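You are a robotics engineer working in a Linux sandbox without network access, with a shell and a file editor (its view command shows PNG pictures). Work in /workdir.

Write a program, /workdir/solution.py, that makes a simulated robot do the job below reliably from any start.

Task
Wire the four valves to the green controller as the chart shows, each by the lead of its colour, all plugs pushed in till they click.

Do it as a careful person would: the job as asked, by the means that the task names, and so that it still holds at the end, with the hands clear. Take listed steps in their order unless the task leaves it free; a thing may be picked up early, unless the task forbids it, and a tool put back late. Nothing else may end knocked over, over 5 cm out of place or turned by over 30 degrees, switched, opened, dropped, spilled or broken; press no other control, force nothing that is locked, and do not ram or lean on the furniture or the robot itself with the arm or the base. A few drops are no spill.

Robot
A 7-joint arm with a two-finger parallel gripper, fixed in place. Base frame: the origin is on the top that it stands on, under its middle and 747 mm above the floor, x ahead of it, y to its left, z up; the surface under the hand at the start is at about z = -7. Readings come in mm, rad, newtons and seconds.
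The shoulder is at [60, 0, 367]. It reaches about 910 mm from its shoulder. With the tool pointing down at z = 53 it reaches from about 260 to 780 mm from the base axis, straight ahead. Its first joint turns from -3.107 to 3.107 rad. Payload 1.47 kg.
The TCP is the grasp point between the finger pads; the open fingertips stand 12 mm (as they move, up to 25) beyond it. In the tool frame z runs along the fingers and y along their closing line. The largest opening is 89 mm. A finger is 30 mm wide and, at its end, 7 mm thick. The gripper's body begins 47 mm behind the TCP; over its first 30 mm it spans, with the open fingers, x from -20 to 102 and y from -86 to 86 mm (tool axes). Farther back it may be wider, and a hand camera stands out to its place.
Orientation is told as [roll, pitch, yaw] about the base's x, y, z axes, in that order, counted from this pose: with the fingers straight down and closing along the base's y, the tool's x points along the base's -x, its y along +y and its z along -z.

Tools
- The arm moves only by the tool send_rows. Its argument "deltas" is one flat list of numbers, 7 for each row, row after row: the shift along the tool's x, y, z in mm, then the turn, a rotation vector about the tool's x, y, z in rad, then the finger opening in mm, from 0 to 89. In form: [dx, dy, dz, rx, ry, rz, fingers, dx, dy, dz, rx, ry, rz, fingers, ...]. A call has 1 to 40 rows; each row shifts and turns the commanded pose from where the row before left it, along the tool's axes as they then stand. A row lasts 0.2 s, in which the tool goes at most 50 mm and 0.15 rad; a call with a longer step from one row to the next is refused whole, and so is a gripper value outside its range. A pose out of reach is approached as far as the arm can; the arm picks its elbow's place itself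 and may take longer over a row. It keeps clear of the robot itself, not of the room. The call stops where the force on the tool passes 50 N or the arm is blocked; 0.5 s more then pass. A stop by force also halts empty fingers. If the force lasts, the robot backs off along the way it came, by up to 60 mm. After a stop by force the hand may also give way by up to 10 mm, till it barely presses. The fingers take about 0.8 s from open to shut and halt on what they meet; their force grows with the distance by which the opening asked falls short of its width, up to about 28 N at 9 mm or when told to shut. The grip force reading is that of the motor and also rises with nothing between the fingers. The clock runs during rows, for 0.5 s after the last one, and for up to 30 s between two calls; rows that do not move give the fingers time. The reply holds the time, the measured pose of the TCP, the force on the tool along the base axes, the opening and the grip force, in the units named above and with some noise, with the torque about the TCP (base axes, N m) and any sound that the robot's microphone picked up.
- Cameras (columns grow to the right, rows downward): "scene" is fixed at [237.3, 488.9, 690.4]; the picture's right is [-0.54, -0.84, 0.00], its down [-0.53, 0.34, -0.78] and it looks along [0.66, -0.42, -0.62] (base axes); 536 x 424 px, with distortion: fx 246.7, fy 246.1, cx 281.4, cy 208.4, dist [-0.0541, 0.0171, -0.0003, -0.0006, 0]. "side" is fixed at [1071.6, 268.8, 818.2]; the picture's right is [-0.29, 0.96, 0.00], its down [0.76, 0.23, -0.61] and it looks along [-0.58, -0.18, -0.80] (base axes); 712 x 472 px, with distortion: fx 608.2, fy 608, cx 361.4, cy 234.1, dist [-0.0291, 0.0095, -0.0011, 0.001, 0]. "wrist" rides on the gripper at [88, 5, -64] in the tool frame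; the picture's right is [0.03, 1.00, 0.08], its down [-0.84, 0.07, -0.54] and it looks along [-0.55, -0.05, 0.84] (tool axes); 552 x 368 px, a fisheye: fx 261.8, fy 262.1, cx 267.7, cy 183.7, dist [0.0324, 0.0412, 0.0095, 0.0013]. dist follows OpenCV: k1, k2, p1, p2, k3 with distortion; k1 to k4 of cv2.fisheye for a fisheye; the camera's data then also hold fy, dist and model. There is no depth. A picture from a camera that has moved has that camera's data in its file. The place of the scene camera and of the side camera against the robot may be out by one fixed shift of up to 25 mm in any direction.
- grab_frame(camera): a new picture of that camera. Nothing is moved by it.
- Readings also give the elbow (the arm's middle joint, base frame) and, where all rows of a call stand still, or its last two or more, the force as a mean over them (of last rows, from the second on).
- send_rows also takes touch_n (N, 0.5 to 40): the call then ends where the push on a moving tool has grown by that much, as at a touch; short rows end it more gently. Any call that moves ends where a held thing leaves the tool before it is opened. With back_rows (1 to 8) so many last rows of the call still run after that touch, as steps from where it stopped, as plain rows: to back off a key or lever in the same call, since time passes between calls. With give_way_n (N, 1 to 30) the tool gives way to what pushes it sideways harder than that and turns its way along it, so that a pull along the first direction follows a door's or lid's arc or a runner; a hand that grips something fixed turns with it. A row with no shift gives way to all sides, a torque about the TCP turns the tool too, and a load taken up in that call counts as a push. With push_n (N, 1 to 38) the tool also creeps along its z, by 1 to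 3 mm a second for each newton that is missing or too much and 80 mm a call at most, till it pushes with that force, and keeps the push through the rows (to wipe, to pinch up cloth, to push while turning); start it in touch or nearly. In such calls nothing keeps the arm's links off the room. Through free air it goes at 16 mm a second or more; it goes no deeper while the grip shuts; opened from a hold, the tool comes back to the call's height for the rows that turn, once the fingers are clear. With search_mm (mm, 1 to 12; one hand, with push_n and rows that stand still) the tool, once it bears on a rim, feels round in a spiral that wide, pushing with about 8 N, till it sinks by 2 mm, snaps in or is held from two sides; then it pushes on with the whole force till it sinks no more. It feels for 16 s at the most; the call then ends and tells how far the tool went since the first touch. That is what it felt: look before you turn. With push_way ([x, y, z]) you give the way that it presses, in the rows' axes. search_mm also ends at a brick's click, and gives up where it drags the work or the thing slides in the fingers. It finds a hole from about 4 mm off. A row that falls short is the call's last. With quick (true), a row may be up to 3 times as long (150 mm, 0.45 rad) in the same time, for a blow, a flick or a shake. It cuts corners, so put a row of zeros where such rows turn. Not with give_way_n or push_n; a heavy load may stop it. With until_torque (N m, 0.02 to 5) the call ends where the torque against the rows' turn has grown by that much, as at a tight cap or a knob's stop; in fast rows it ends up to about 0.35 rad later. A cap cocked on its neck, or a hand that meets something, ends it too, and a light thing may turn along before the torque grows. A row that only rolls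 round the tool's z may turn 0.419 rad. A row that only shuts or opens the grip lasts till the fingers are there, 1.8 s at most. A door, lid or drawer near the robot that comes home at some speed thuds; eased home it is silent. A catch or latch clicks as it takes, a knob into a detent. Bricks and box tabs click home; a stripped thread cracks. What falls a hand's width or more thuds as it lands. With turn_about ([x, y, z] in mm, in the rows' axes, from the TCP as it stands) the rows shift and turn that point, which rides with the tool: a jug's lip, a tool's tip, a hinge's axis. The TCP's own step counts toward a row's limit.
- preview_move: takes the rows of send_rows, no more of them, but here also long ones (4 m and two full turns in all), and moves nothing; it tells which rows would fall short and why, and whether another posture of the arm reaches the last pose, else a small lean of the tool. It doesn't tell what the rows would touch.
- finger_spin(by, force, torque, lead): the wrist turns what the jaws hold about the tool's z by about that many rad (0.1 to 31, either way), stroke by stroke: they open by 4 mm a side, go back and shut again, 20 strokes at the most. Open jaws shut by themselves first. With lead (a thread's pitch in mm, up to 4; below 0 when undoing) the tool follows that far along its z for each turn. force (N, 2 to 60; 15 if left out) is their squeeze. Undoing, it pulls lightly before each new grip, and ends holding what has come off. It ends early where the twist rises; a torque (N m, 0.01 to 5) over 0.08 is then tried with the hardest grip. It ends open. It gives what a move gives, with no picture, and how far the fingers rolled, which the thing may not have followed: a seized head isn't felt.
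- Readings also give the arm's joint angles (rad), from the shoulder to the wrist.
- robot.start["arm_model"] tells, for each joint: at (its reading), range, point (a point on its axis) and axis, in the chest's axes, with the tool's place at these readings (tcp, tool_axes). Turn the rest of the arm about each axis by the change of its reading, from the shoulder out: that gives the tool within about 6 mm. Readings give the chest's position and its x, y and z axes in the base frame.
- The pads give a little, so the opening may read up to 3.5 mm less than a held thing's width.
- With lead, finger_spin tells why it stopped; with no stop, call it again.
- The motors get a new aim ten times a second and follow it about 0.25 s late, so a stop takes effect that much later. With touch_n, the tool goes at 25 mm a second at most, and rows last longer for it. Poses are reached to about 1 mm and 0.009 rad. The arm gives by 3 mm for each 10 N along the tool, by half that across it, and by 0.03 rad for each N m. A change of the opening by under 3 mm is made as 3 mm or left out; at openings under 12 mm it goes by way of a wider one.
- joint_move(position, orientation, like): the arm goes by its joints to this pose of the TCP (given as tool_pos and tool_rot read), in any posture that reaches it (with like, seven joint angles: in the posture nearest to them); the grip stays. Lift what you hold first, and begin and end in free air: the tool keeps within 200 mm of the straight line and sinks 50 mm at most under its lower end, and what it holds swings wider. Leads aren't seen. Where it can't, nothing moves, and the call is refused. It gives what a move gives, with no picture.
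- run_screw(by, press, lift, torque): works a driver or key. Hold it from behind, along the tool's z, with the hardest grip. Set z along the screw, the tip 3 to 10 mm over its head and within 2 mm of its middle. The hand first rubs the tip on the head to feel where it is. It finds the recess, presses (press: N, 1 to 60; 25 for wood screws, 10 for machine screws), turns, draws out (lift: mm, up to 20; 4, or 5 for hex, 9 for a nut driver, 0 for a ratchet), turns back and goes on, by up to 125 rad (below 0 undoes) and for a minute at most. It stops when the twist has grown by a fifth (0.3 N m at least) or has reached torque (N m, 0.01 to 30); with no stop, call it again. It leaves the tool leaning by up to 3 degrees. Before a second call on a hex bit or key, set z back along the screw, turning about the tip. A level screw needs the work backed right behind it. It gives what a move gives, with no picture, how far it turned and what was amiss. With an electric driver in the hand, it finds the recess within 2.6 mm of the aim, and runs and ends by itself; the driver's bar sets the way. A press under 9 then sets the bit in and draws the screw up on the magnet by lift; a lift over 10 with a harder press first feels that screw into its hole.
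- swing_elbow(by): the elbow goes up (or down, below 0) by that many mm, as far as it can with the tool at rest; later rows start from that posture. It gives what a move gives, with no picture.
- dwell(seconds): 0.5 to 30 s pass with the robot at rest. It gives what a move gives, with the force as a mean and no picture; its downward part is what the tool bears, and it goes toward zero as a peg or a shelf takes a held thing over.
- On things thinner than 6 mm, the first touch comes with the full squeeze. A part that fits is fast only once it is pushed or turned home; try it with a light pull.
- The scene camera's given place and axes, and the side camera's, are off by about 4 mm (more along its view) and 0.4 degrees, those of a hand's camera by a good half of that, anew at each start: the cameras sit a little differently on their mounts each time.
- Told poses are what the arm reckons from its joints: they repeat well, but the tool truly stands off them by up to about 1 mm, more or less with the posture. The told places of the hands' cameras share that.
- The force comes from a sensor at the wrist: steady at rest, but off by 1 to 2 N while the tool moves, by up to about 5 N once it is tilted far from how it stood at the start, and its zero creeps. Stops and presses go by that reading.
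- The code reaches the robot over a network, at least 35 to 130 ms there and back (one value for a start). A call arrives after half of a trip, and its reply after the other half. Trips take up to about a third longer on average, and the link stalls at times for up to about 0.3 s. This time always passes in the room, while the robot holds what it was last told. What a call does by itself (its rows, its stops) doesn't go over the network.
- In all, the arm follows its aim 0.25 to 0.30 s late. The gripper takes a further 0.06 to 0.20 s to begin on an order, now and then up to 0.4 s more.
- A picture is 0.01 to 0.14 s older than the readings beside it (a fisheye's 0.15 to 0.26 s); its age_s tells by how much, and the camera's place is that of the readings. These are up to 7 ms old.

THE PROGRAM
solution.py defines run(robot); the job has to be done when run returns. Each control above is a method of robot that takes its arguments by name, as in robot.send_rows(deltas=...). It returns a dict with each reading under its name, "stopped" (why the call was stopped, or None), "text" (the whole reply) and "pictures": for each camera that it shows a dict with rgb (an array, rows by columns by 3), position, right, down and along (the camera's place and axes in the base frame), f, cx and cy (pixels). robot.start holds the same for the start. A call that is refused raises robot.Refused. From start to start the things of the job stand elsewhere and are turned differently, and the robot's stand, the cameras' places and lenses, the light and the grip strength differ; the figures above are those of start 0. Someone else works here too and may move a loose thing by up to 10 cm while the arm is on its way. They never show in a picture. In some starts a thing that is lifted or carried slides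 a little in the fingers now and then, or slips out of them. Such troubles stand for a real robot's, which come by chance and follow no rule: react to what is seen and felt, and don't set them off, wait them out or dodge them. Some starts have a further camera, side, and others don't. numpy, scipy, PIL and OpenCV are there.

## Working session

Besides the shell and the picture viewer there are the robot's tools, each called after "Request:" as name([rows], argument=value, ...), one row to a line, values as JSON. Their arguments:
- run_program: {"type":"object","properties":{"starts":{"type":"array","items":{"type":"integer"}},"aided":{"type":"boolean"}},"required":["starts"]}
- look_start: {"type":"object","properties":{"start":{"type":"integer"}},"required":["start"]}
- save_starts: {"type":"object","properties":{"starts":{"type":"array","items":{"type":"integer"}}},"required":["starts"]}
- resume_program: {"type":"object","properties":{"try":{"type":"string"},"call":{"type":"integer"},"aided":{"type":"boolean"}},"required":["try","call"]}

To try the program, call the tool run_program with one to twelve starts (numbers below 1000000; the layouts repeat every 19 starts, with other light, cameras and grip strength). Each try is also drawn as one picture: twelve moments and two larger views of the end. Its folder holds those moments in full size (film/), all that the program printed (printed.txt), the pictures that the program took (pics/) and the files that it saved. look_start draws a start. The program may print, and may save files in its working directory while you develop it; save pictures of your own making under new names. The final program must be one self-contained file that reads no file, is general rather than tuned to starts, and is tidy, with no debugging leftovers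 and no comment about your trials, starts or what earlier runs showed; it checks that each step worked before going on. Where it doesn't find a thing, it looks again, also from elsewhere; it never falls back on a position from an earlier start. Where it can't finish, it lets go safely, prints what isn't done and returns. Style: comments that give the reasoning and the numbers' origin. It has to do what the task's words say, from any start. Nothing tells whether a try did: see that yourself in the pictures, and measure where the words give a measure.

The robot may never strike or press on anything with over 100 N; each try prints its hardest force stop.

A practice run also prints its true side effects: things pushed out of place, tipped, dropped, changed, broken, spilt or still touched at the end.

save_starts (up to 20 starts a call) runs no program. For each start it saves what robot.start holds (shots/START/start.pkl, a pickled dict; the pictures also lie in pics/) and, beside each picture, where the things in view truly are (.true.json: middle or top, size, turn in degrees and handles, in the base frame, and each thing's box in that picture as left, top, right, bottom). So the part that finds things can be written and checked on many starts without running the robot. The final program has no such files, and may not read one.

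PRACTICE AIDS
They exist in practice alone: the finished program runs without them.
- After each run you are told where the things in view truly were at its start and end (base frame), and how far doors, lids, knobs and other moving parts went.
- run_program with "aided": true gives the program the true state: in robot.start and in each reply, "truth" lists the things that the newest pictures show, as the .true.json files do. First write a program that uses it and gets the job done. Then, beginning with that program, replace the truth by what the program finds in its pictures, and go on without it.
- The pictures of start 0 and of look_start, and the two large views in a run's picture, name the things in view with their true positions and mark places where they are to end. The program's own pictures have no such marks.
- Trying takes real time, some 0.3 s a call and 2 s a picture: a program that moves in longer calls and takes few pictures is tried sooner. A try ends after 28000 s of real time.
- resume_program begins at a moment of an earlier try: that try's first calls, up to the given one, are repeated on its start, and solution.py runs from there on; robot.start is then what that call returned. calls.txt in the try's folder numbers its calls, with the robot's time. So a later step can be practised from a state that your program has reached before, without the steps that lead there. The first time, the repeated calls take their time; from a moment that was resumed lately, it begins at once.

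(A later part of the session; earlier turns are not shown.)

```bash
cd /workdir && ls && wc -l src/*.py && cat src/a_geom.py src/b_arm.py
```

```text
__pycache__
build.sh
dev
pics
runs
shots
solution.py
src
start0
  156 src/a_geom.py
   84 src/b_arm.py
  116 src/c_board.py
   28 src/d_colour.py
  122 src/e_chart.py
  144 src/f_plugs.py
  187 src/g_plan.py
  380 src/h_job.py
 1217 total
"""Wire four valves to the controller as the chart shows.

The sockets face up and the plugs lie flat, so each plug has to be turned by a
right angle.  The hand takes it leaning far forward over its cord and then
leans back until the pin points down.  All measuring is done with the wrist
camera, whose mounting error is worked out from views of the eight sockets.

Lengths are in mm, forces in N, angles in rad; places are in the base frame.
"""
import itertools
from dataclasses import dataclass, replace

import cv2
import numpy as np
from scipy import ndimage
from scipy.optimize import least_squares, linear_sum_assignment
from scipy.spatial import cKDTree
from scipy.spatial.transform import Rotation

deg = np.radians
UP = np.array([0.0, 0.0, 1.0])
FLAT = 1 - UP                               # times a vector, its level part
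FINGERS_DOWN = np.diag([-1.0, 1.0, -1.0])   # the tool's axes at roll = pitch = yaw = 0
COLOURS = ("red", "yellow", "green", "blue")


class Trouble(Exception):
    """A step did not have the effect that it should have had."""


# ---------------------------------------------------------------- geometry

def unit(v):
    v = np.asarray(v, float)
    return v / np.linalg.norm(v, axis=-1, keepdims=True)


def level(heading):
    """The level unit vector with this heading."""
    return np.array([np.cos(heading), np.sin(heading), 0.0])


def heading_of(v):
    return float(np.arctan2(v[1], v[0]))


def wrap(angle):
    return (angle + np.pi) % (2 * np.pi) - np.pi


def rotation(vector):
    return cv2.Rodrigues(np.asarray(vector, float))[0]


def turn_of(matrix):
    return Rotation.from_matrix(matrix).as_rotvec()


@dataclass
class Pose:
    """The TCP's place, with the camera towards `heading` and the fingers leaning that way from straight down."""
    place: np.ndarray
    heading: float   # not wrapped, so that it also tells which way round the wrist turns
    lean: float

    @property
    def axes(self):
        ahead = level(self.heading)
        z = ahead * np.sin(self.lean) - UP * np.cos(self.lean)
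        x = ahead * np.cos(self.lean) + UP * np.sin(self.lean)
        return np.column_stack([x, np.cross(z, x), z])

    def shifted(self, by):
        return Pose(self.place + by, self.heading, self.lean)

    def steps_to(self, goal, mm, rad):
        """Even steps to another pose, none longer than given."""
        shift, turn, tip = goal.place - self.place, goal.heading - self.heading, goal.lean - self.lean
        count = int(np.ceil(max(np.linalg.norm(shift) / mm, np.hypot(turn, tip) / rad, 1)))
        return [Pose(self.place + part * shift, self.heading + part * turn, self.lean + part * tip)
                for part in np.arange(1, count + 1) / count]


def steps_through(poses, mm, rad):
    return [step for pose, goal in zip(poses, poses[1:]) for step in pose.steps_to(goal, mm, rad)]


def box_distance(points, boxes):
    """The distance of points from the nearest of some boxes, each given by its lowest and highest corner."""
    return np.min([np.linalg.norm(points - np.clip(points, low, high), axis=-1) for low, high in boxes], axis=0)


def grid(origin, across, along, cols, rows):
    """Points of a plane, laid out like the pixels of a picture."""
    return origin + cols[None, :, None] * across + rows[:, None, None] * along


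def meet(origins, rays):
    """The point nearest to all rays, and its largest distance from one."""
    across = [np.eye(3) - np.outer(r, r) for r in rays]
    point = np.linalg.lstsq(sum(across), sum(a @ o for a, o in zip(across, origins)), rcond=None)[0]
    return point, max(np.linalg.norm(a @ (point - o)) for a, o in zip(across, origins))


class View:
    """A wrist picture with the fisheye camera that took it."""

    def __init__(self, picture, tool_axes):
        self.rgb = np.asarray(picture["rgb"], np.float32)
        self.colours, self.brightness = colour_strengths(self.rgb)
        self.tool_axes = tool_axes
        self.told_origin = np.array(picture["position"], float)
        self.told_axes = np.column_stack([picture["right"], picture["down"], picture["along"]])
        self.origin, self.axes = self.told_origin, self.told_axes
        self.focal = np.array([picture["f"], picture["fy"]], float)
        self.middle = np.array([picture["cx"], picture["cy"]]) - 0.5   # counted from the first pixel's middle
        self.dist = np.array(picture["dist"], float)

    def remount(self, error):
        """Correct the told pose by the mounting error: a shift and a turn in the tool frame."""
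        self.origin = self.told_origin + self.tool_axes @ error[:3]
        self.axes = rotation(self.tool_axes @ error[3:]) @ self.told_axes
        return self

    def _bend(self, angle):
        return angle * np.polyval([*self.dist[::-1], 1.0], angle * angle)

    def pixel(self, points):
        local = (np.asarray(points, float) - self.origin) @ self.axes
        radius = np.hypot(local[..., 0], local[..., 1]) + 1e-9
        scale = self._bend(np.arctan2(radius, local[..., 2])) / radius
        return self.middle + self.focal * local[..., :2] * scale[..., None]

    def ray(self, pixels):
        flat = (np.asarray(pixels, float) - self.middle) / self.focal
        radius = np.linalg.norm(flat, axis=-1, keepdims=True) + 1e-9
        angles = np.linspace(0.0, 1.5, 600)
        angle = np.interp(radius, self._bend(angles), angles)
        return np.concatenate([flat / radius * np.sin(angle), np.cos(angle)], -1) @ self.axes.T

    def at_height(self, pixels, z):
        ray = self.ray(pixels)
        return self.origin + ray * ((z - self.origin[2]) / ray[..., 2])[..., None]

    def shows(self, points, margin=3):
        pixel = self.pixel(points)
        size = np.array(self.rgb.shape[1::-1])
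        return np.all((pixel >= margin) & (pixel <= size - 1 - margin), axis=-1)

    def sample(self, points, image=None):
        """The picture (or an image made from it) at a grid of points in the room."""
        pixel = self.pixel(points).astype(np.float32)
        image = self.rgb if image is None else image
        return cv2.remap(image, pixel[..., 0], pixel[..., 1], cv2.INTER_LINEAR)


# --------------------------------------------------------------------- arm

ROW_MM, ROW_RAD, ROWS_A_CALL = 45.0, 0.13, 40   # just inside the limits of send_rows
OPEN = 89.0


class Arm:
    """Moves to poses given in the base frame, and keeps the newest readings."""

    def __init__(self, robot):
        self.robot = robot
        self.mount_error = np.zeros(6)
        self.opening = OPEN
        self.clicks = 0
        self.pose = Pose(np.zeros(3), 0.0, 0.0)
        self._read(robot.start)

    def _read(self, reply, way=()):
        self.reply = reply
        self.place = np.array(reply["tool_pos"], float)
        self.axes = Rotation.from_euler("xyz", reply["tool_rot"]).as_matrix() @ FINGERS_DOWN
        self.force = np.array(reply.get("mean force", reply["ft_force"]), float)
        self.width = float(reply["gripper_width"])
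        self.joints = np.array(reply["joint angles"], float)
        self.heard = " ".join(line for line in reply["text"].splitlines() if line.startswith("heard"))
        self.clicks += "snap" in self.heard or "click" in self.heard
        near = min(way, key=lambda pose: np.abs(pose.axes - self.axes).sum(), default=self.pose).heading
        heading = near + wrap(heading_of(np.cross(UP, self.axes[:, 1])) - near)
        self.pose = Pose(self.place, heading, np.arctan2(self.axes[2, 0], -self.axes[2, 2]))

    def _rows(self, way):
        rows, place, axes = [], self.place, self.axes
        askew = turn_of(self.pose.axes.T @ axes)   # any sideways tilt is taken out bit by bit
        for pose in way:
            askew = askew * max(0.0, 1 - 0.015 / (np.linalg.norm(askew) + 1e-9))
            goal = pose.axes @ rotation(askew)
            rows.append([*(axes.T @ (pose.place - place)), *turn_of(axes.T @ goal), self.opening])
            place, axes = pose.place, goal
        return rows

    def _send(self, rows, way=(), touch=None):
        rows = rows + [[0.0] * 6 + [self.opening]] * 2   # the arm lags; two still rows also give a mean force
        options = {} if touch is None else {"touch_n": float(touch)}
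        for first in range(0, len(rows), ROWS_A_CALL):
            deltas = np.ravel(rows[first:first + ROWS_A_CALL]).tolist()
            self._read(self.robot.send_rows(deltas=deltas, **options), way)
            if self.reply["stopped"]:
                return False
        return True

    def feel(self, *poses, touch=None, step=ROW_MM):
        """Go through these poses.  False where a touch or anything else stopped the tool."""
        way = steps_through([self.pose, *poses], step, ROW_RAD)
        return self._send(self._rows(way), way, touch)

    def go(self, *poses, **how):
        if not self.feel(*poses, **how) or np.linalg.norm(self.place - poses[-1].place) > 10:
            raise Trouble(f"the hand did not get through ({self.reply['stopped']})")

    def nudge(self, shift):
        """Shift the commanded place, which under load is not the measured one."""
        self._send([[*(self.axes.T @ shift), 0.0, 0.0, 0.0, self.opening]])

    def fingers(self, opening):
        self.opening = min(float(opening), OPEN)
        self.nudge(np.zeros(3))

    def can_go(self, *poses):
        """The preview is asked in rows as fine as it takes: in long ones it may find a posture that the arm misses."""
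        ways = (steps_through([self.pose, *poses], ROW_MM * times, ROW_RAD * times) for times in itertools.count(1))
        rows = self._rows(next(way for way in ways if len(way) <= ROWS_A_CALL))
        return "would fall short" not in self.robot.preview_move(deltas=np.ravel(rows).tolist())["text"]

    def swing(self, pose, like):
        """Go by the joints into the posture nearest to `like`."""
        angles = Rotation.from_matrix(pose.axes @ FINGERS_DOWN).as_euler("xyz")
        self._read(self.robot.joint_move(position=pose.place.tolist(), orientation=angles.tolist(), like=like), [pose])

    def look(self):
        self._read(self.robot.dwell(seconds=0.5))   # a picture is up to 0.26 s old, and the arm sways a little
        picture = self.robot.grab_frame(camera="wrist")["pictures"]["wrist"]
        return View(picture, self.axes).remount(self.mount_error)
```

```bash
cd /workdir && cat src/g_plan.py
```

```text
# ---------------------------------------------------------------- planning

SHOULDER = np.array([60.0, 0.0, 0.0])
# Boxes round the robot's foot, its stand and its first link.
STAND = np.array([[(-125, -125, -20), (125, 125, 60)], [(-200, -130, 60), (137, 215, 100)],
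                  [(-10, -70, 100), (130, 70, 430)]])
FINGER_REACH, FINGER_HALF, FINGER_THICK = 25.0, 15.0, 7.0   # of nearly shut fingers, from the TCP
WRIST_BACK, WRIST_ASIDE = 247.0, 76.0                       # the wrist's middle, from the arm's model


def hand_balls(pose, opening):
    """Middles and radii of balls that fill the hand and wrist, as measured in pictures of the robot."""
    pad = opening / 2
    side = [(x, pad + 3.5, z, 4) for x in (-11.5, 0, 11.5) for z in (21.5, 12, 0, -12)]
    side += [(x, pad + y, z, r) for x in (-7, 7) for y, z, r in ((8, -5, 6), (11, -21, 9), (26, -36, 10), (38, -46, 12))]
    side += [(0, 32, -64, 22)]
    balls = side + [(x, -y, z, r) for x, y, z, r in side]
    balls += [(0, 0, -62, 22), (0, 0, -100, 42), (0, 0, -140, 42), (0, 0, -190, 48), (-38, 0, -118, 26),
              (55, 0, -90, 20), (95, 0, -78, 32), (0, 0, -WRIST_BACK, 60)]
    # The arm picks its own posture.  Only while the fingers point away from the robot may the wrist hang low.
    away = pose.axes[:, 2] @ ((pose.place - SHOULDER) * FLAT) > 0
    balls += [(WRIST_ASIDE * np.cos(a), WRIST_ASIDE * np.sin(a), -WRIST_BACK, 50)
              for a in deg(np.arange(-180, 180, 45) if away else np.arange(-90, 91, 45))]
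    balls = np.array(balls)
    return pose.place + balls[:, :3] @ pose.axes.T, balls[:, 3]


def within_reach(place, z):
    """The nearest place at this height that the upright hand reaches with ease (its limits are 200 and 720 mm)."""
    out = (place - SHOULDER) * FLAT
    return SHOULDER + unit(out) * np.clip(np.linalg.norm(out), 290, 620) + z * UP


def untwisted(heading):
    """This heading, counted the short way round from the board.  A plug that keeps to that leaves its cord untwisted."""
    return np.pi / 2 + wrap(heading - np.pi / 2)


@dataclass
class Grasp:
    corner: np.ndarray   # where the fingers' lowest edge comes
    heading: float
    lean: float
    opening: float
    side: int = 0        # along the closing line, from where the hand comes and to where it leaves

    @property
    def pose(self):
        pose = Pose(self.corner, self.heading, self.lean)
        return pose.shifted(-pose.axes @ [-FINGER_HALF * np.sign(self.lean), 0, FINGER_REACH])

    @property
    def way_out(self):
        """Just clear of lying plugs; aside, so that the camera sees past the fingers; upright above all cords."""
        pose = self.pose
        gate = within_reach(pose.place - 130 * np.sin(self.lean) * level(self.heading), max(pose.place[2] + 60, 190))
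        return [pose.shifted(18 * UP), pose.shifted(55 * UP + 40 * self.side * pose.axes[:, 1]),
                Pose(gate, self.heading, 0.0)]


class Scene:
    """What one round of views shows of the leads, and the grasps that this allows."""

    def __init__(self, views, board, chart):
        self.views, self.board, self.chart = views, board, chart
        self.table, self.radius = board.origin[2], PLUG_WIDTH * board.scale / 2
        self.loose, self.cords = {}, {}
        for view in views:
            chart.blank_out(view)
        for colour in COLOURS:
            plugs = find_plugs(views, colour, board)
            self.loose[colour] = [self._settled(plug) for plug in plugs if self._lies_free(plug)][:2]
            cord = trace_cord(views, colour, self.table)
            self.cords[colour] = cord[board.distance(cord) > 4] if colour == "green" else cord   # the board is partly green

    def _lies_free(self, plug):
        return self.board.distance(plug.middle) > 2 and plug.middle[2] < self.table + 50

    def _settled(self, plug):
        """Lit from above, a plug seems about 1.5 mm higher than it is.  One that is hardly raised lies flat."""
        raised = plug.middle[2] - self.table - self.radius
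        if raised < 4:
            return Plug(plug.colour, plug.middle - raised * UP, unit(plug.way * FLAT))
        return Plug(plug.colour, plug.middle - 1.5 * UP, plug.way)

    def others(self, colour):
        """Points on the other leads, the flanks of their plugs included."""
        points = [self.cords[other] for other in COLOURS if other != colour]
        points += [grid(plug.middle, plug.way, np.cross(UP, plug.way), np.arange(-18.0, 19, 3),
                        np.arange(-5.0, 6, 2.5)).reshape(-1, 3)
                   for other in COLOURS if other != colour for plug in self.loose[other]]
        return np.vstack(points)

    def clearance(self, pose, opening):
        """The hand's distance from all that is hard."""
        middles, radii = hand_balls(pose, opening)
        plugs = [(socket - 10, socket + [10, 10, 50]) for socket in self.board.sockets]
        return np.min(np.min([self.board.distance(middles), box_distance(middles, [*STAND, *plugs]),
                              self.chart.distance(middles) - 8], axis=0) - radii)   # the chart is known to 7 mm

    def has_room(self, grasp):
        return (self.clearance(grasp.pose, grasp.opening) > 2 and
                all(self.clearance(pose, PLUG_WIDTH) > 4 for pose in steps_through(grasp.way_out, 20.0, 0.2)))

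    def brushes_loop(self, grasp, colour):
        """Whether the hand would meet a finished lead: these stand out from the board in loops, well off the table."""
        points = self.others(colour)
        loops = cKDTree(points[points[:, 2] > self.table + 25])
        balls = (hand_balls(pose, PLUG_WIDTH) for pose in steps_through([grasp.pose, *grasp.way_out], 20.0, 0.2))
        return any(loops.query_ball_point(middles, radii, return_length=True).max() > 5 for middles, radii in balls)

    def jaws_clear(self, grasp, colour):
        """Whether the fingers would neither land on nor close over another lead, or another part of this one."""
        pose, own = grasp.pose, self.cords[colour]
        own = own[np.abs((own - pose.place) @ pose.axes[:, 1]) > self.radius]
        points = np.vstack([self.others(colour), own]) - pose.place
        local = (points - np.arange(0.0, 19, 6)[:, None, None] * UP) @ pose.axes
        reach = np.array([FINGER_HALF, grasp.opening / 2 + FINGER_THICK, FINGER_REACH]) + CORD_WIDTH / 2
        return (np.all(np.abs(local) < reach, axis=2) & (local[..., 2] > -10)).any(0).sum() < 3

    def usable(self, grasps, colour, choosy):
        for grasp in grasps:
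            away = -1 if grasp.pose.axes[:, 1] @ self.board.outward > 0 else 1
            sides = (replace(grasp, side=side) for side in (away, -away) if self.jaws_clear(grasp, colour))
            yield from itertools.islice((g for g in sides if self.has_room(g)
                                         and not (choosy and self.brushes_loop(g, colour))), 1)

    def plug_grasp(self, plug, lean, opening, side=0):
        """The fingers' leading corner stays 2.5 mm behind the plug's face, or it would land on the socket first."""
        slant = np.pi / 2 - lean + np.arcsin(plug.way[2])
        back = 2 * FINGER_HALF * np.sin(slant) + 2.5 - PLUG_LENGTH * self.board.scale / 2
        return Grasp(plug.middle - back * plug.way - self.radius * UP, untwisted(heading_of(plug.way)), lean, opening, side)

    def plug_grasps(self, plug, choosy):
        """Grasps from which the plug can go straight into a socket.  At over 57 degrees the wrist nears the table."""
        leans = deg([57, 50, 43]) if abs(plug.way[2]) < 0.25 else []
        return self.usable((self.plug_grasp(plug, lean, 2 * self.radius + play) for lean in leans for play in (12, 7)),
                           plug.colour, choosy)

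    def follow_cord(self, colour, place, way):
        """Step along a cord: the places on it, each with the way onward and the length up to there."""
        cord, length = self.cords[colour], 0.0
        while length < LEAD_LENGTH:
            far = np.linalg.norm(cord - place, axis=1)
            onward = (far > 10) & (far < 60) & ((cord - place) @ way > 0.4 * far)   # also across a gap
            if not onward.any():
                return
            nearest = cord[onward][far[onward].argmin()]
            further = np.median(cord[onward & (np.linalg.norm(cord - nearest, axis=1) < 9)], axis=0)
            length += np.linalg.norm(further - place)
            place, way = further, unit(further - place)
            yield place, way, length

    def holds_behind(self, plug):
        """Places on the cord behind a plug, each with the cord's way towards the plug and its length to it."""
        boot = PLUG_LENGTH / 2 + BOOT_LENGTH
        return [(place, -way, boot + length)
                for place, way, length in self.follow_cord(plug.colour, plug.middle - boot * plug.way, -plug.way)
                if FINGER_HALF < length < 280]

    def holds_beyond(self, plug):
        """The same for the lead's other plug, if that is not seen lying free."""
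        steps = self.follow_cord(plug.colour, plug.middle - PLUG_LENGTH * plug.way, -plug.way)
        return [(place, way, LEAD_LENGTH - PLUG_LENGTH - length) for place, way, length in steps
                if 160 < length < LEAD_LENGTH - 80][::-1]

    def cord_grasps(self, colour, place, way, choosy):
        """Grasps across the cord, with the camera at either side; the leaning ones reach further."""
        corner = place * FLAT + max(place[2] - 12, self.table) * UP
        hands = deg([(0, 0), (180, 0), (0, 25), (180, -25), (0, 50)]) if abs(way[2]) < 0.8 else []
        return self.usable((Grasp(corner, untwisted(heading_of(way) + turn), lean, 16.0) for turn, lean in hands),
                           colour, choosy)

    def free_places(self, colour, near, way, tether):
        """Where a plug could be laid for a good grasp, the best first.  `tether` is its other end, if that is fast."""
        others, rated = cKDTree(self.others(colour) * FLAT), []
        for along, outward in itertools.product([-230, -190, -150, -110, 110, 150, 190, 230, 270], range(-140, -340, -20)):
            plug = Plug(colour, self.board.point(along, outward, self.radius), np.sign(along) * self.board.along)
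            grasp = self.plug_grasp(plug, deg(50), 26.0)
            room = self.clearance(grasp.pose, grasp.opening)
            if room > 5 and (tether is None or np.linalg.norm(plug.middle - tether) < 0.75 * LEAD_LENGTH):
                free = others.query(plug.middle * FLAT - np.outer([0, 20, 40], plug.way))[0].min()
                effort = np.linalg.norm(plug.middle - near) + 150 * np.linalg.norm(plug.way - way)
                rated.append((effort + 200 * self.brushes_loop(grasp, colour) - 10 * min(free, 35) - 6 * min(room, 40), plug))
        return [plug for _, plug in sorted(rated, key=lambda entry: entry[0])]
```

```bash
cd /workdir && cat src/h_job.py
```

```text
# --------------------------------------------------------------------- job

SNAG = 5.0            # a carried lead pulls with under 1 N, and the reading strays by about 2
GRIP_HOLDS = 17.0     # a plug starts to slide between the pads at about 20 N
HARDEST_PUSH = 40.0   # push fits take up to about 35 N
BACK_OFF = 60.0       # along the fingers, till a seated plug's cord is out from between them
MOST_ROUNDS, MOST_TRIES = 24, 5


class Job:
    def __init__(self, robot):
        self.arm = Arm(robot)
        self.board = self.chart = self.wiring = None
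        self.clicked = set()    # sockets whose plug has clicked and has been seen there since
        self.way_back = []      # poses that lead to where the held thing was taken
        self.way_out = []       # and those that lead up from there
        self.tries = dict.fromkeys(COLOURS, 0)    # rounds spent on each lead since its last click
        self.misses = dict.fromkeys(COLOURS, 0)   # grasps of its plug since that was last laid out

    # ---- looking

    def over_board(self, along, outward, up, turn, lean):
        return Pose(self.board.point(along, outward, up), self.board.heading + deg(turn), deg(lean))

    def look_from(self, *where):
        self.arm.go(self.over_board(*where))
        return self.arm.look()

    def untwist(self, pose):
        """Elbow up and wrist straight: from there the hand can turn furthest both ways."""
        self.arm.swing(pose, [0.0, 0.0, 0.0, 2.0, 0.0, 1.2, -np.pi / 2])

    def measure_board(self):
        arm = self.arm
        arm.go(arm.pose.shifted((400 - arm.place[2]) * UP))
        for place in ([480.0, 120, 380], [480.0, 220, 380], [540.0, 40, 380], [420.0, 160, 320]):
            self.untwist(Pose(np.array(place), np.pi / 2, deg(8)))
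            rough = find_socket_pattern(arm.look())
            if rough is None:
                continue
            self.board = Board(rough)
            # The hand turns and leans widely, which sets the camera's own error apart from the sockets' places.
            views = [self.look_from(*where) for where in (
                (190, -55, 140, 0, 15), (0, -55, 140, 0, 15), (-160, -40, 140, 0, 12), (-150, 0, 160, 20, -25),
                (120, 0, 160, 20, -25), (160, -20, 160, 70, 20), (-40, 0, 160, -70, 5))]
            try:
                sockets, arm.mount_error = fit_sockets(views, rough)
            except Trouble as trouble:
                print(trouble)
                continue
            self.board = Board(sockets)
            return views
        raise Trouble("the valve board was not found")

    def chart_views(self):
        """Views that show the chart, one after the other."""
        for along, outward in ((30, -150), (130, -170), (-70, -170), (30, -60)):
            view = self.look_from(along, outward, 250, 0, -50)
            chart = find_chart(view, self.board.origin[2])
            if chart:
                self.chart = chart
                yield view
        raise Trouble("the chart could not be read")

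    def read_chart(self, board_views):
        for view in self.chart_views():
            try:
                return read_wiring(self.chart, view, self.board, board_views)
            except Trouble as trouble:
                print(trouble)

    def survey(self):
        self.arm.opening = OPEN
        start = self.over_board(0, -150, 250, 0, 15)
        self.arm.go(start)
        self.untwist(start)
        views = [self.look_from(along, outward, 250, 0, 25)
                 for along, outward in ((-110, -150), (-170, -300), (220, -300), (130, -150))]
        if not self.chart.still_there(views):
            next(self.chart_views())
        self.arm.go(start)
        return Scene(views, self.board, self.chart)

    def seen_seated(self, views, index):
        colour = next(colour for colour, sockets in self.wiring.items() if index in sockets)
        body = self.board.sockets[index] + np.outer([5.0, 12.0, 19.0], UP)[None]
        return sum(view.sample(body, view.colours[colour]).min() > PLUG_COLOUR for view in views)

    def check_seats(self):
        """Look at all sockets from the labels' side, where no cord hangs before them."""
        self.arm.go(self.over_board(0, -60, 250, 0, 0))
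        views = [self.look_from(along, 20, 210, 20, -30) for along in (-190, -70, 40, 130)]
        self.arm.go(self.over_board(0, -60, 280, 0, 0))
        self.clicked = {index for index in self.clicked if self.seen_seated(views, index) >= 2}

    # ---- taking hold and letting go

    def reaches(self, grasp, *then):
        return self.arm.can_go(*grasp.way_out[::-1], grasp.pose, *then)

    def approach(self, grasp):
        """Come down with shut fingers, so that no loop of cord gets between them, and look."""
        _, hover, gate = grasp.way_out
        self.arm.opening = 0.0
        self.arm.go(gate)
        self.arm.go(hover, step=15)
        return self.arm.look()

    def close_on(self, grasp, depth):
        """Feel down to the table, come off it again, and shut.  Tells how much higher than thought the table was."""
        arm = self.arm
        self.way_out = grasp.way_out
        arm.go(grasp.way_out[0], touch=SNAG)
        arm.fingers(grasp.opening)
        touched = not arm.feel(grasp.pose.shifted(5 * UP), grasp.pose.shifted(-3 * UP), touch=4, step=2)
        higher = arm.place[2] - grasp.pose.place[2] if touched else 0.0
        if higher > depth:
            raise Trouble("a finger landed on something")
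        arm.nudge(0.8 * UP)
        self.way_back = [arm.pose.shifted(3 * UP)]
        arm.fingers(0)
        print("  closed", round(higher, 1), arm.width)
        return higher

    def carry(self, *poses):
        for pose in poses:
            self.arm.go(pose, touch=SNAG)
            self.way_back.insert(0, pose)

    def let_go(self):
        """Lay down what is still held where it was taken, and lift the hand clear."""
        arm = self.arm
        if self.way_back and arm.width > 1:
            arm.feel(*self.way_back, touch=2 * SNAG)
        arm.fingers(max(arm.opening, arm.width + 6, 16))
        if self.way_out and np.linalg.norm(arm.place - self.way_out[0].place) < 25:
            arm.feel(*self.way_out[:2], touch=SNAG)
        self.way_back = self.way_out = []
        if arm.place[2] < 170:
            above = arm.pose.shifted(30 * UP)
            arm.feel(above, Pose(within_reach(arm.place, 200), above.heading, 0.0), touch=2 * SNAG)

    def take_plug(self, scene, plug, grasp):
        """Take the plug, and tell how it sits in the tool frame."""
        arm = self.arm
        view = self.approach(grasp)
        outline = outline_at(view, plug.colour, plug.middle)
        if outline is None:
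            raise Trouble(f"the {plug.colour} plug is no longer where it was seen")
        middle = view.at_height(view.pixel(view.origin + outline.ray), plug.middle[2])
        across = unit(np.cross(outline.ray, outline.way) * FLAT)
        way = unit(plug.way - (plug.way @ across) * across)
        print("  close", middle - plug.middle, np.degrees(heading_of(way) - heading_of(plug.way)).round(1), way[2].round(2))
        if np.linalg.norm(middle - plug.middle) > 8 or way @ plug.way < 0.96:
            raise Trouble(f"the {plug.colour} plug has moved")
        higher = self.close_on(scene.plug_grasp(Plug(plug.colour, middle, way), grasp.lean, grasp.opening, grasp.side),
                               scene.radius - 2.5)
        if abs(arm.width - 2 * scene.radius) > 1.5:
            raise Trouble(f"the fingers closed to {arm.width:.1f} mm, which is not just a plug")
        middle = middle + (higher if abs(higher) < 2 else 0) * UP   # any more is a cord under a finger
        return Plug(plug.colour, (middle - arm.place) @ arm.axes * [1, 0, 1], unit(way @ arm.axes * [1, 0, 1]))

    def look_at_held(self, held):
        """The held plug, moved along itself to where the camera sees it."""
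        arm, scale = self.arm, self.board.scale
        view = arm.look()
        face = face_ahead(view, Plug(held.colour, arm.place + arm.axes @ held.middle, arm.axes @ held.way),
                          PLUG_WIDTH * scale / 2)
        print("  in hand", face and round(face - PLUG_LENGTH * scale / 2, 1), arm.width)
        if face is None or abs(face - PLUG_LENGTH * scale / 2) > 7 or arm.width < PLUG_WIDTH * scale - 2:
            raise Trouble(f"the {held.colour} plug has slipped in the fingers")
        return replace(held, middle=held.middle + (face - PLUG_LENGTH * scale / 2) * held.way)

    # ---- moving a plug to a better place

    def lay_ways(self, scene, colour, holds, choosy):
        """Grasps on the cord, each with a way that lifts the plug, swings it over a free place and draws it out there."""
        tether = next((self.board.sockets[i] + 50 * UP for i in self.wiring[colour] if i in self.clicked), None)
        places = []
        for place, way, length in holds:
            for grasp in scene.cord_grasps(colour, place, way, choosy):
                places = places or scene.free_places(colour, place + length * way, way, tether)[:12]
                for plug in places:
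                    turn = untwisted(heading_of(plug.way)) - untwisted(heading_of(way))
                    drop = Grasp(plug.middle - length * plug.way, grasp.heading + turn, grasp.lean / 2, grasp.opening)
                    lift = (20 + 0.7 * length) * UP
                    poses = [grasp.pose.shifted(np.maximum(lift - (place[2] - scene.table) * UP, 0)),
                             drop.pose.shifted(lift + 0.5 * length * plug.way), drop.pose]
                    taut = tether is not None and any(np.linalg.norm(pose.place - tether) > LEAD_LENGTH - 90 - length
                                                      for pose in poses[1:])
                    if not taut and scene.has_room(drop) and all(scene.clearance(pose, CORD_WIDTH) > 4
                                                                 for pose in steps_through(poses, 20.0, 0.2)):
                        yield place, grasp, poses, drop
                        break

    def lay_out(self, scene, colour, holds, choosy):
        arm = self.arm
        for place, grasp, poses, drop in self.lay_ways(scene, colour, holds, choosy):
            if self.reaches(grasp, *poses):
                break
        else:
            return False
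        print("lay out", colour, place.round(), np.degrees([grasp.heading, grasp.lean, drop.heading]).round(), drop.corner.round(), choosy)
        view = self.approach(grasp)
        steps = np.arange(-4.0, 5)
        if view.sample(grid(place, EAST, NORTH, steps, steps), view.colours[colour]).max() < PLUG_COLOUR:
            raise Trouble(f"the {colour} cord is no longer where it was seen")
        self.close_on(grasp, CORD_WIDTH - 1.5)
        if not 1 < arm.width < 1.4 * CORD_WIDTH:
            raise Trouble(f"the fingers closed to {arm.width:.1f} mm, which is not one cord")
        self.carry(*poses)
        self.way_back, self.way_out = [], drop.way_out
        self.let_go()
        return True

    # ---- plugging in

    def way_to_socket(self, held, grasp, index):
        """The pose in which the held plug's face rests on the socket, and the way to above it."""
        arm, board = self.arm, self.board
        socket, gate = board.sockets[index], grasp.way_out[2]
        face = held.middle + held.way * PLUG_LENGTH * board.scale / 2
        stage = within_reach(socket - 120 * board.outward, gate.place[2])
        # A wrist that has rolled over to lean far out has to roll back as it rights itself; one that has not, must not.
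        early = deg([35, 0] if arm.joints[4] > 1.5 else [0, 35])
        for turn, first in itertools.product(deg([0, 20, 35, 50, -20]), early):
            seat = Pose(socket, board.heading + turn, -np.arctan2(held.way[0], held.way[2]))
            seat = seat.shifted(-seat.axes @ face)
            way = [Pose(gate.place - 40 * UP, gate.heading + first, grasp.lean / 3), Pose(stage, seat.heading, 0.0),
                   seat.shifted(30 * UP)]
            if arm.can_go(*way, seat.shifted(-10 * UP), seat.shifted(-(BACK_OFF + 10) * seat.axes[:, 2])):
                print("  turn", np.degrees([turn, first]))
                return seat, way
        raise Trouble("no way to the socket was found")

    def press(self, goal, most):
        """Push straight down, step by step, till it clicks.  False where the plug stands on something hard."""
        arm = self.arm
        rest, clicks, bearing = arm.force, arm.clicks, arm.place[2]
        sinks = True
        for _ in range(30):
            load = arm.force - rest
            print("   push", arm.place - goal, load, arm.width, arm.heard)
            if load[2] < 4:
                bearing = arm.place[2]
            # In a socket the force grows by 2 to 6 N for each mm; on its rim the tool stops dead.
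            sinks = load[2] < 10 or bearing - arm.place[2] > 0.7
            if (arm.clicks > clicks or load[2] > most or arm.place[2] < goal[2] - 2 or arm.reply["stopped"]
                    or np.linalg.norm((arm.place - goal) * FLAT) > 5 or (not sinks and most < HARDEST_PUSH)):
                break
            arm.nudge(0.15 * load * FLAT - 1.5 * UP)   # sideways, the arm gives by 0.15 mm for each N
        if arm.clicks > clicks:
            arm.nudge(-1.5 * UP)
        for _ in range(4):
            if arm.force[2] - rest[2] > 4:
                arm.nudge((arm.force - rest) * [0.15, 0.15, 0.35])
        return sinks or arm.clicks > clicks

    def insert(self, seat):
        """Push the held plug in.  The socket's mouth takes a pin that is up to 2 mm off; else feel around."""
        arm = self.arm
        ahead, aside = level(seat.heading), seat.axes[:, 1]
        # The pads centre the plug between them, so it is mostly off in the other direction.
        for a, b in ((0, 0), (3, 0), (-3, 0), (1.5, 2.6), (-1.5, -2.6), (-1.5, 2.6), (1.5, -2.6), (6, 0), (-6, 0)):
            goal = seat.shifted(a * ahead + b * aside)
            above = goal.shifted((PIN_LENGTH + 6) * UP)
            arm.go(above, touch=SNAG)
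            arm.feel(goal.shifted((PIN_LENGTH + 1) * UP), touch=2, step=2)
            if self.press(goal.place, GRIP_HOLDS):
                return
            arm.go(above, step=5)
        raise Trouble("the pin does not go into the socket")

    def press_by_shoulder(self, index, heading):
        """With the fingertips on the plug's back, either side of its boot, the push does not hang on friction."""
        arm = self.arm
        goal = Pose(self.board.sockets[index] + (PLUG_LENGTH * self.board.scale + FINGER_REACH) * UP, heading, 0.0)
        above = goal.shifted((PIN_LENGTH + 2) * UP)
        arm.go(above, touch=SNAG)
        arm.fingers(BOOT_WIDTH + 1)
        print("  shoulder")
        arm.look()
        self.press(goal.place, HARDEST_PUSH)
        arm.go(above, step=5)
        arm.fingers(PLUG_WIDTH + 7)

    def plug_in(self, scene, plug, grasp, index):
        arm = self.arm
        print("plug in", plug.colour, index, plug.middle.round(), np.degrees([grasp.heading, grasp.lean]).round(), round(grasp.opening), grasp.side)
        held = self.take_plug(scene, plug, grasp)
        self.carry(*grasp.way_out[:2])
        held = self.look_at_held(held)
        seat, way = self.way_to_socket(held, grasp, index)
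        self.carry(*way)
        seat = seat.shifted(seat.axes @ (held.middle - self.look_at_held(held).middle))
        print("  held centre", held.middle + 4.5 * self.board.scale * held.way)
        clicks = arm.clicks
        self.insert(seat)
        self.way_back = []
        arm.fingers(arm.width + 7)
        if arm.clicks == clicks:
            self.press_by_shoulder(index, seat.heading)
        if arm.clicks > clicks:
            self.clicked.add(index)
        back = seat.shifted(-BACK_OFF * seat.axes[:, 2])
        arm.go(back, touch=SNAG)
        arm.go(Pose(within_reach(back.place, 240), seat.heading, 0.0), step=15)
        if index not in self.clicked:
            raise Trouble(f"the {plug.colour} plug did not click")

    # ---- the whole job

    def open_sockets(self, colour):
        return [index for index in self.wiring[colour] if index not in self.clicked]

    def pairs(self, scene, colour):
        """The lead's loose plugs, each with its socket; first the one that drags the other least."""
        board, sockets = self.board, self.open_sockets(colour)
        plugs = sorted(scene.loose[colour][:len(sockets)], key=lambda plug: plug.middle @ board.along)
        if len(plugs) < 2:
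            return [(plug, min(sockets, key=lambda i: np.linalg.norm(board.sockets[i] - plug.middle))) for plug in plugs]
        spans = [np.linalg.norm(board.sockets[i] - other.middle) for i, other in zip(sockets, plugs[::-1])]
        return [(plugs[i], sockets[i]) for i in np.argsort(spans)]

    def work_on(self, scene, colour):
        """Plug in one end of this lead, or lay it where that can be done.  False if it can't be taken anywhere."""
        pairs = self.pairs(scene, colour)
        for choosy in (True, False) if self.tries[colour] < 2 else (False,):
            for plug, index in pairs[:1] if choosy else pairs:
                # After two grasps that came to nothing, the plug is laid anew.
                grasps = scene.plug_grasps(plug, choosy) if self.misses[colour] < 2 else []
                for grasp in filter(self.reaches, grasps):
                    self.misses[colour] += 1
                    self.plug_in(scene, plug, grasp, index)
                    return True
                self.misses[colour] = 0
                if self.lay_out(scene, colour, scene.holds_behind(plug), choosy):
                    return True
        if len(pairs) == len(self.open_sockets(colour)):
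            return False
        ends = scene.loose[colour] + [Plug(colour, self.board.sockets[i] + PLUG_LENGTH / 2 * UP, -UP)
                                      for i in self.wiring[colour] if i in self.clicked]
        return any(self.lay_out(scene, colour, scene.holds_beyond(end), False) for end in ends)

    def do(self):
        self.wiring = self.read_chart(self.measure_board())
        order = []
        for _ in range(MOST_ROUNDS):
            scene = self.survey()
            # Finished leads loop out over the table, so the plugs that lie nearest to the board go first.
            order = order or sorted(COLOURS, key=lambda colour: min(
                (self.board.distance(plug.middle) for plug in scene.loose[colour]), default=np.inf))
            before = len(self.clicked)
            for colour in sorted(filter(self.open_sockets, order), key=lambda colour: self.tries[colour] // 4):
                try:
                    if self.work_on(scene, colour):
                        break
                    print("no way to take", colour)
                except Trouble as trouble:
                    print("TROUBLE", trouble)
                    self.let_go()
                    break
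                finally:
                    self.tries[colour] += 1
            if len(self.clicked) > before:
                self.tries[colour] = self.misses[colour] = 0
            if len(self.clicked) == len(self.board.sockets):
                self.check_seats()
            if all(self.tries[colour] >= MOST_TRIES for colour in filter(self.open_sockets, COLOURS)):
                return


def run(robot):
    job = Job(robot)
    try:
        job.do()
    except (Trouble, robot.Refused) as trouble:
        print("GAVE UP", trouble)
        job.let_go()
    print("DONE", sorted(job.clicked))
```

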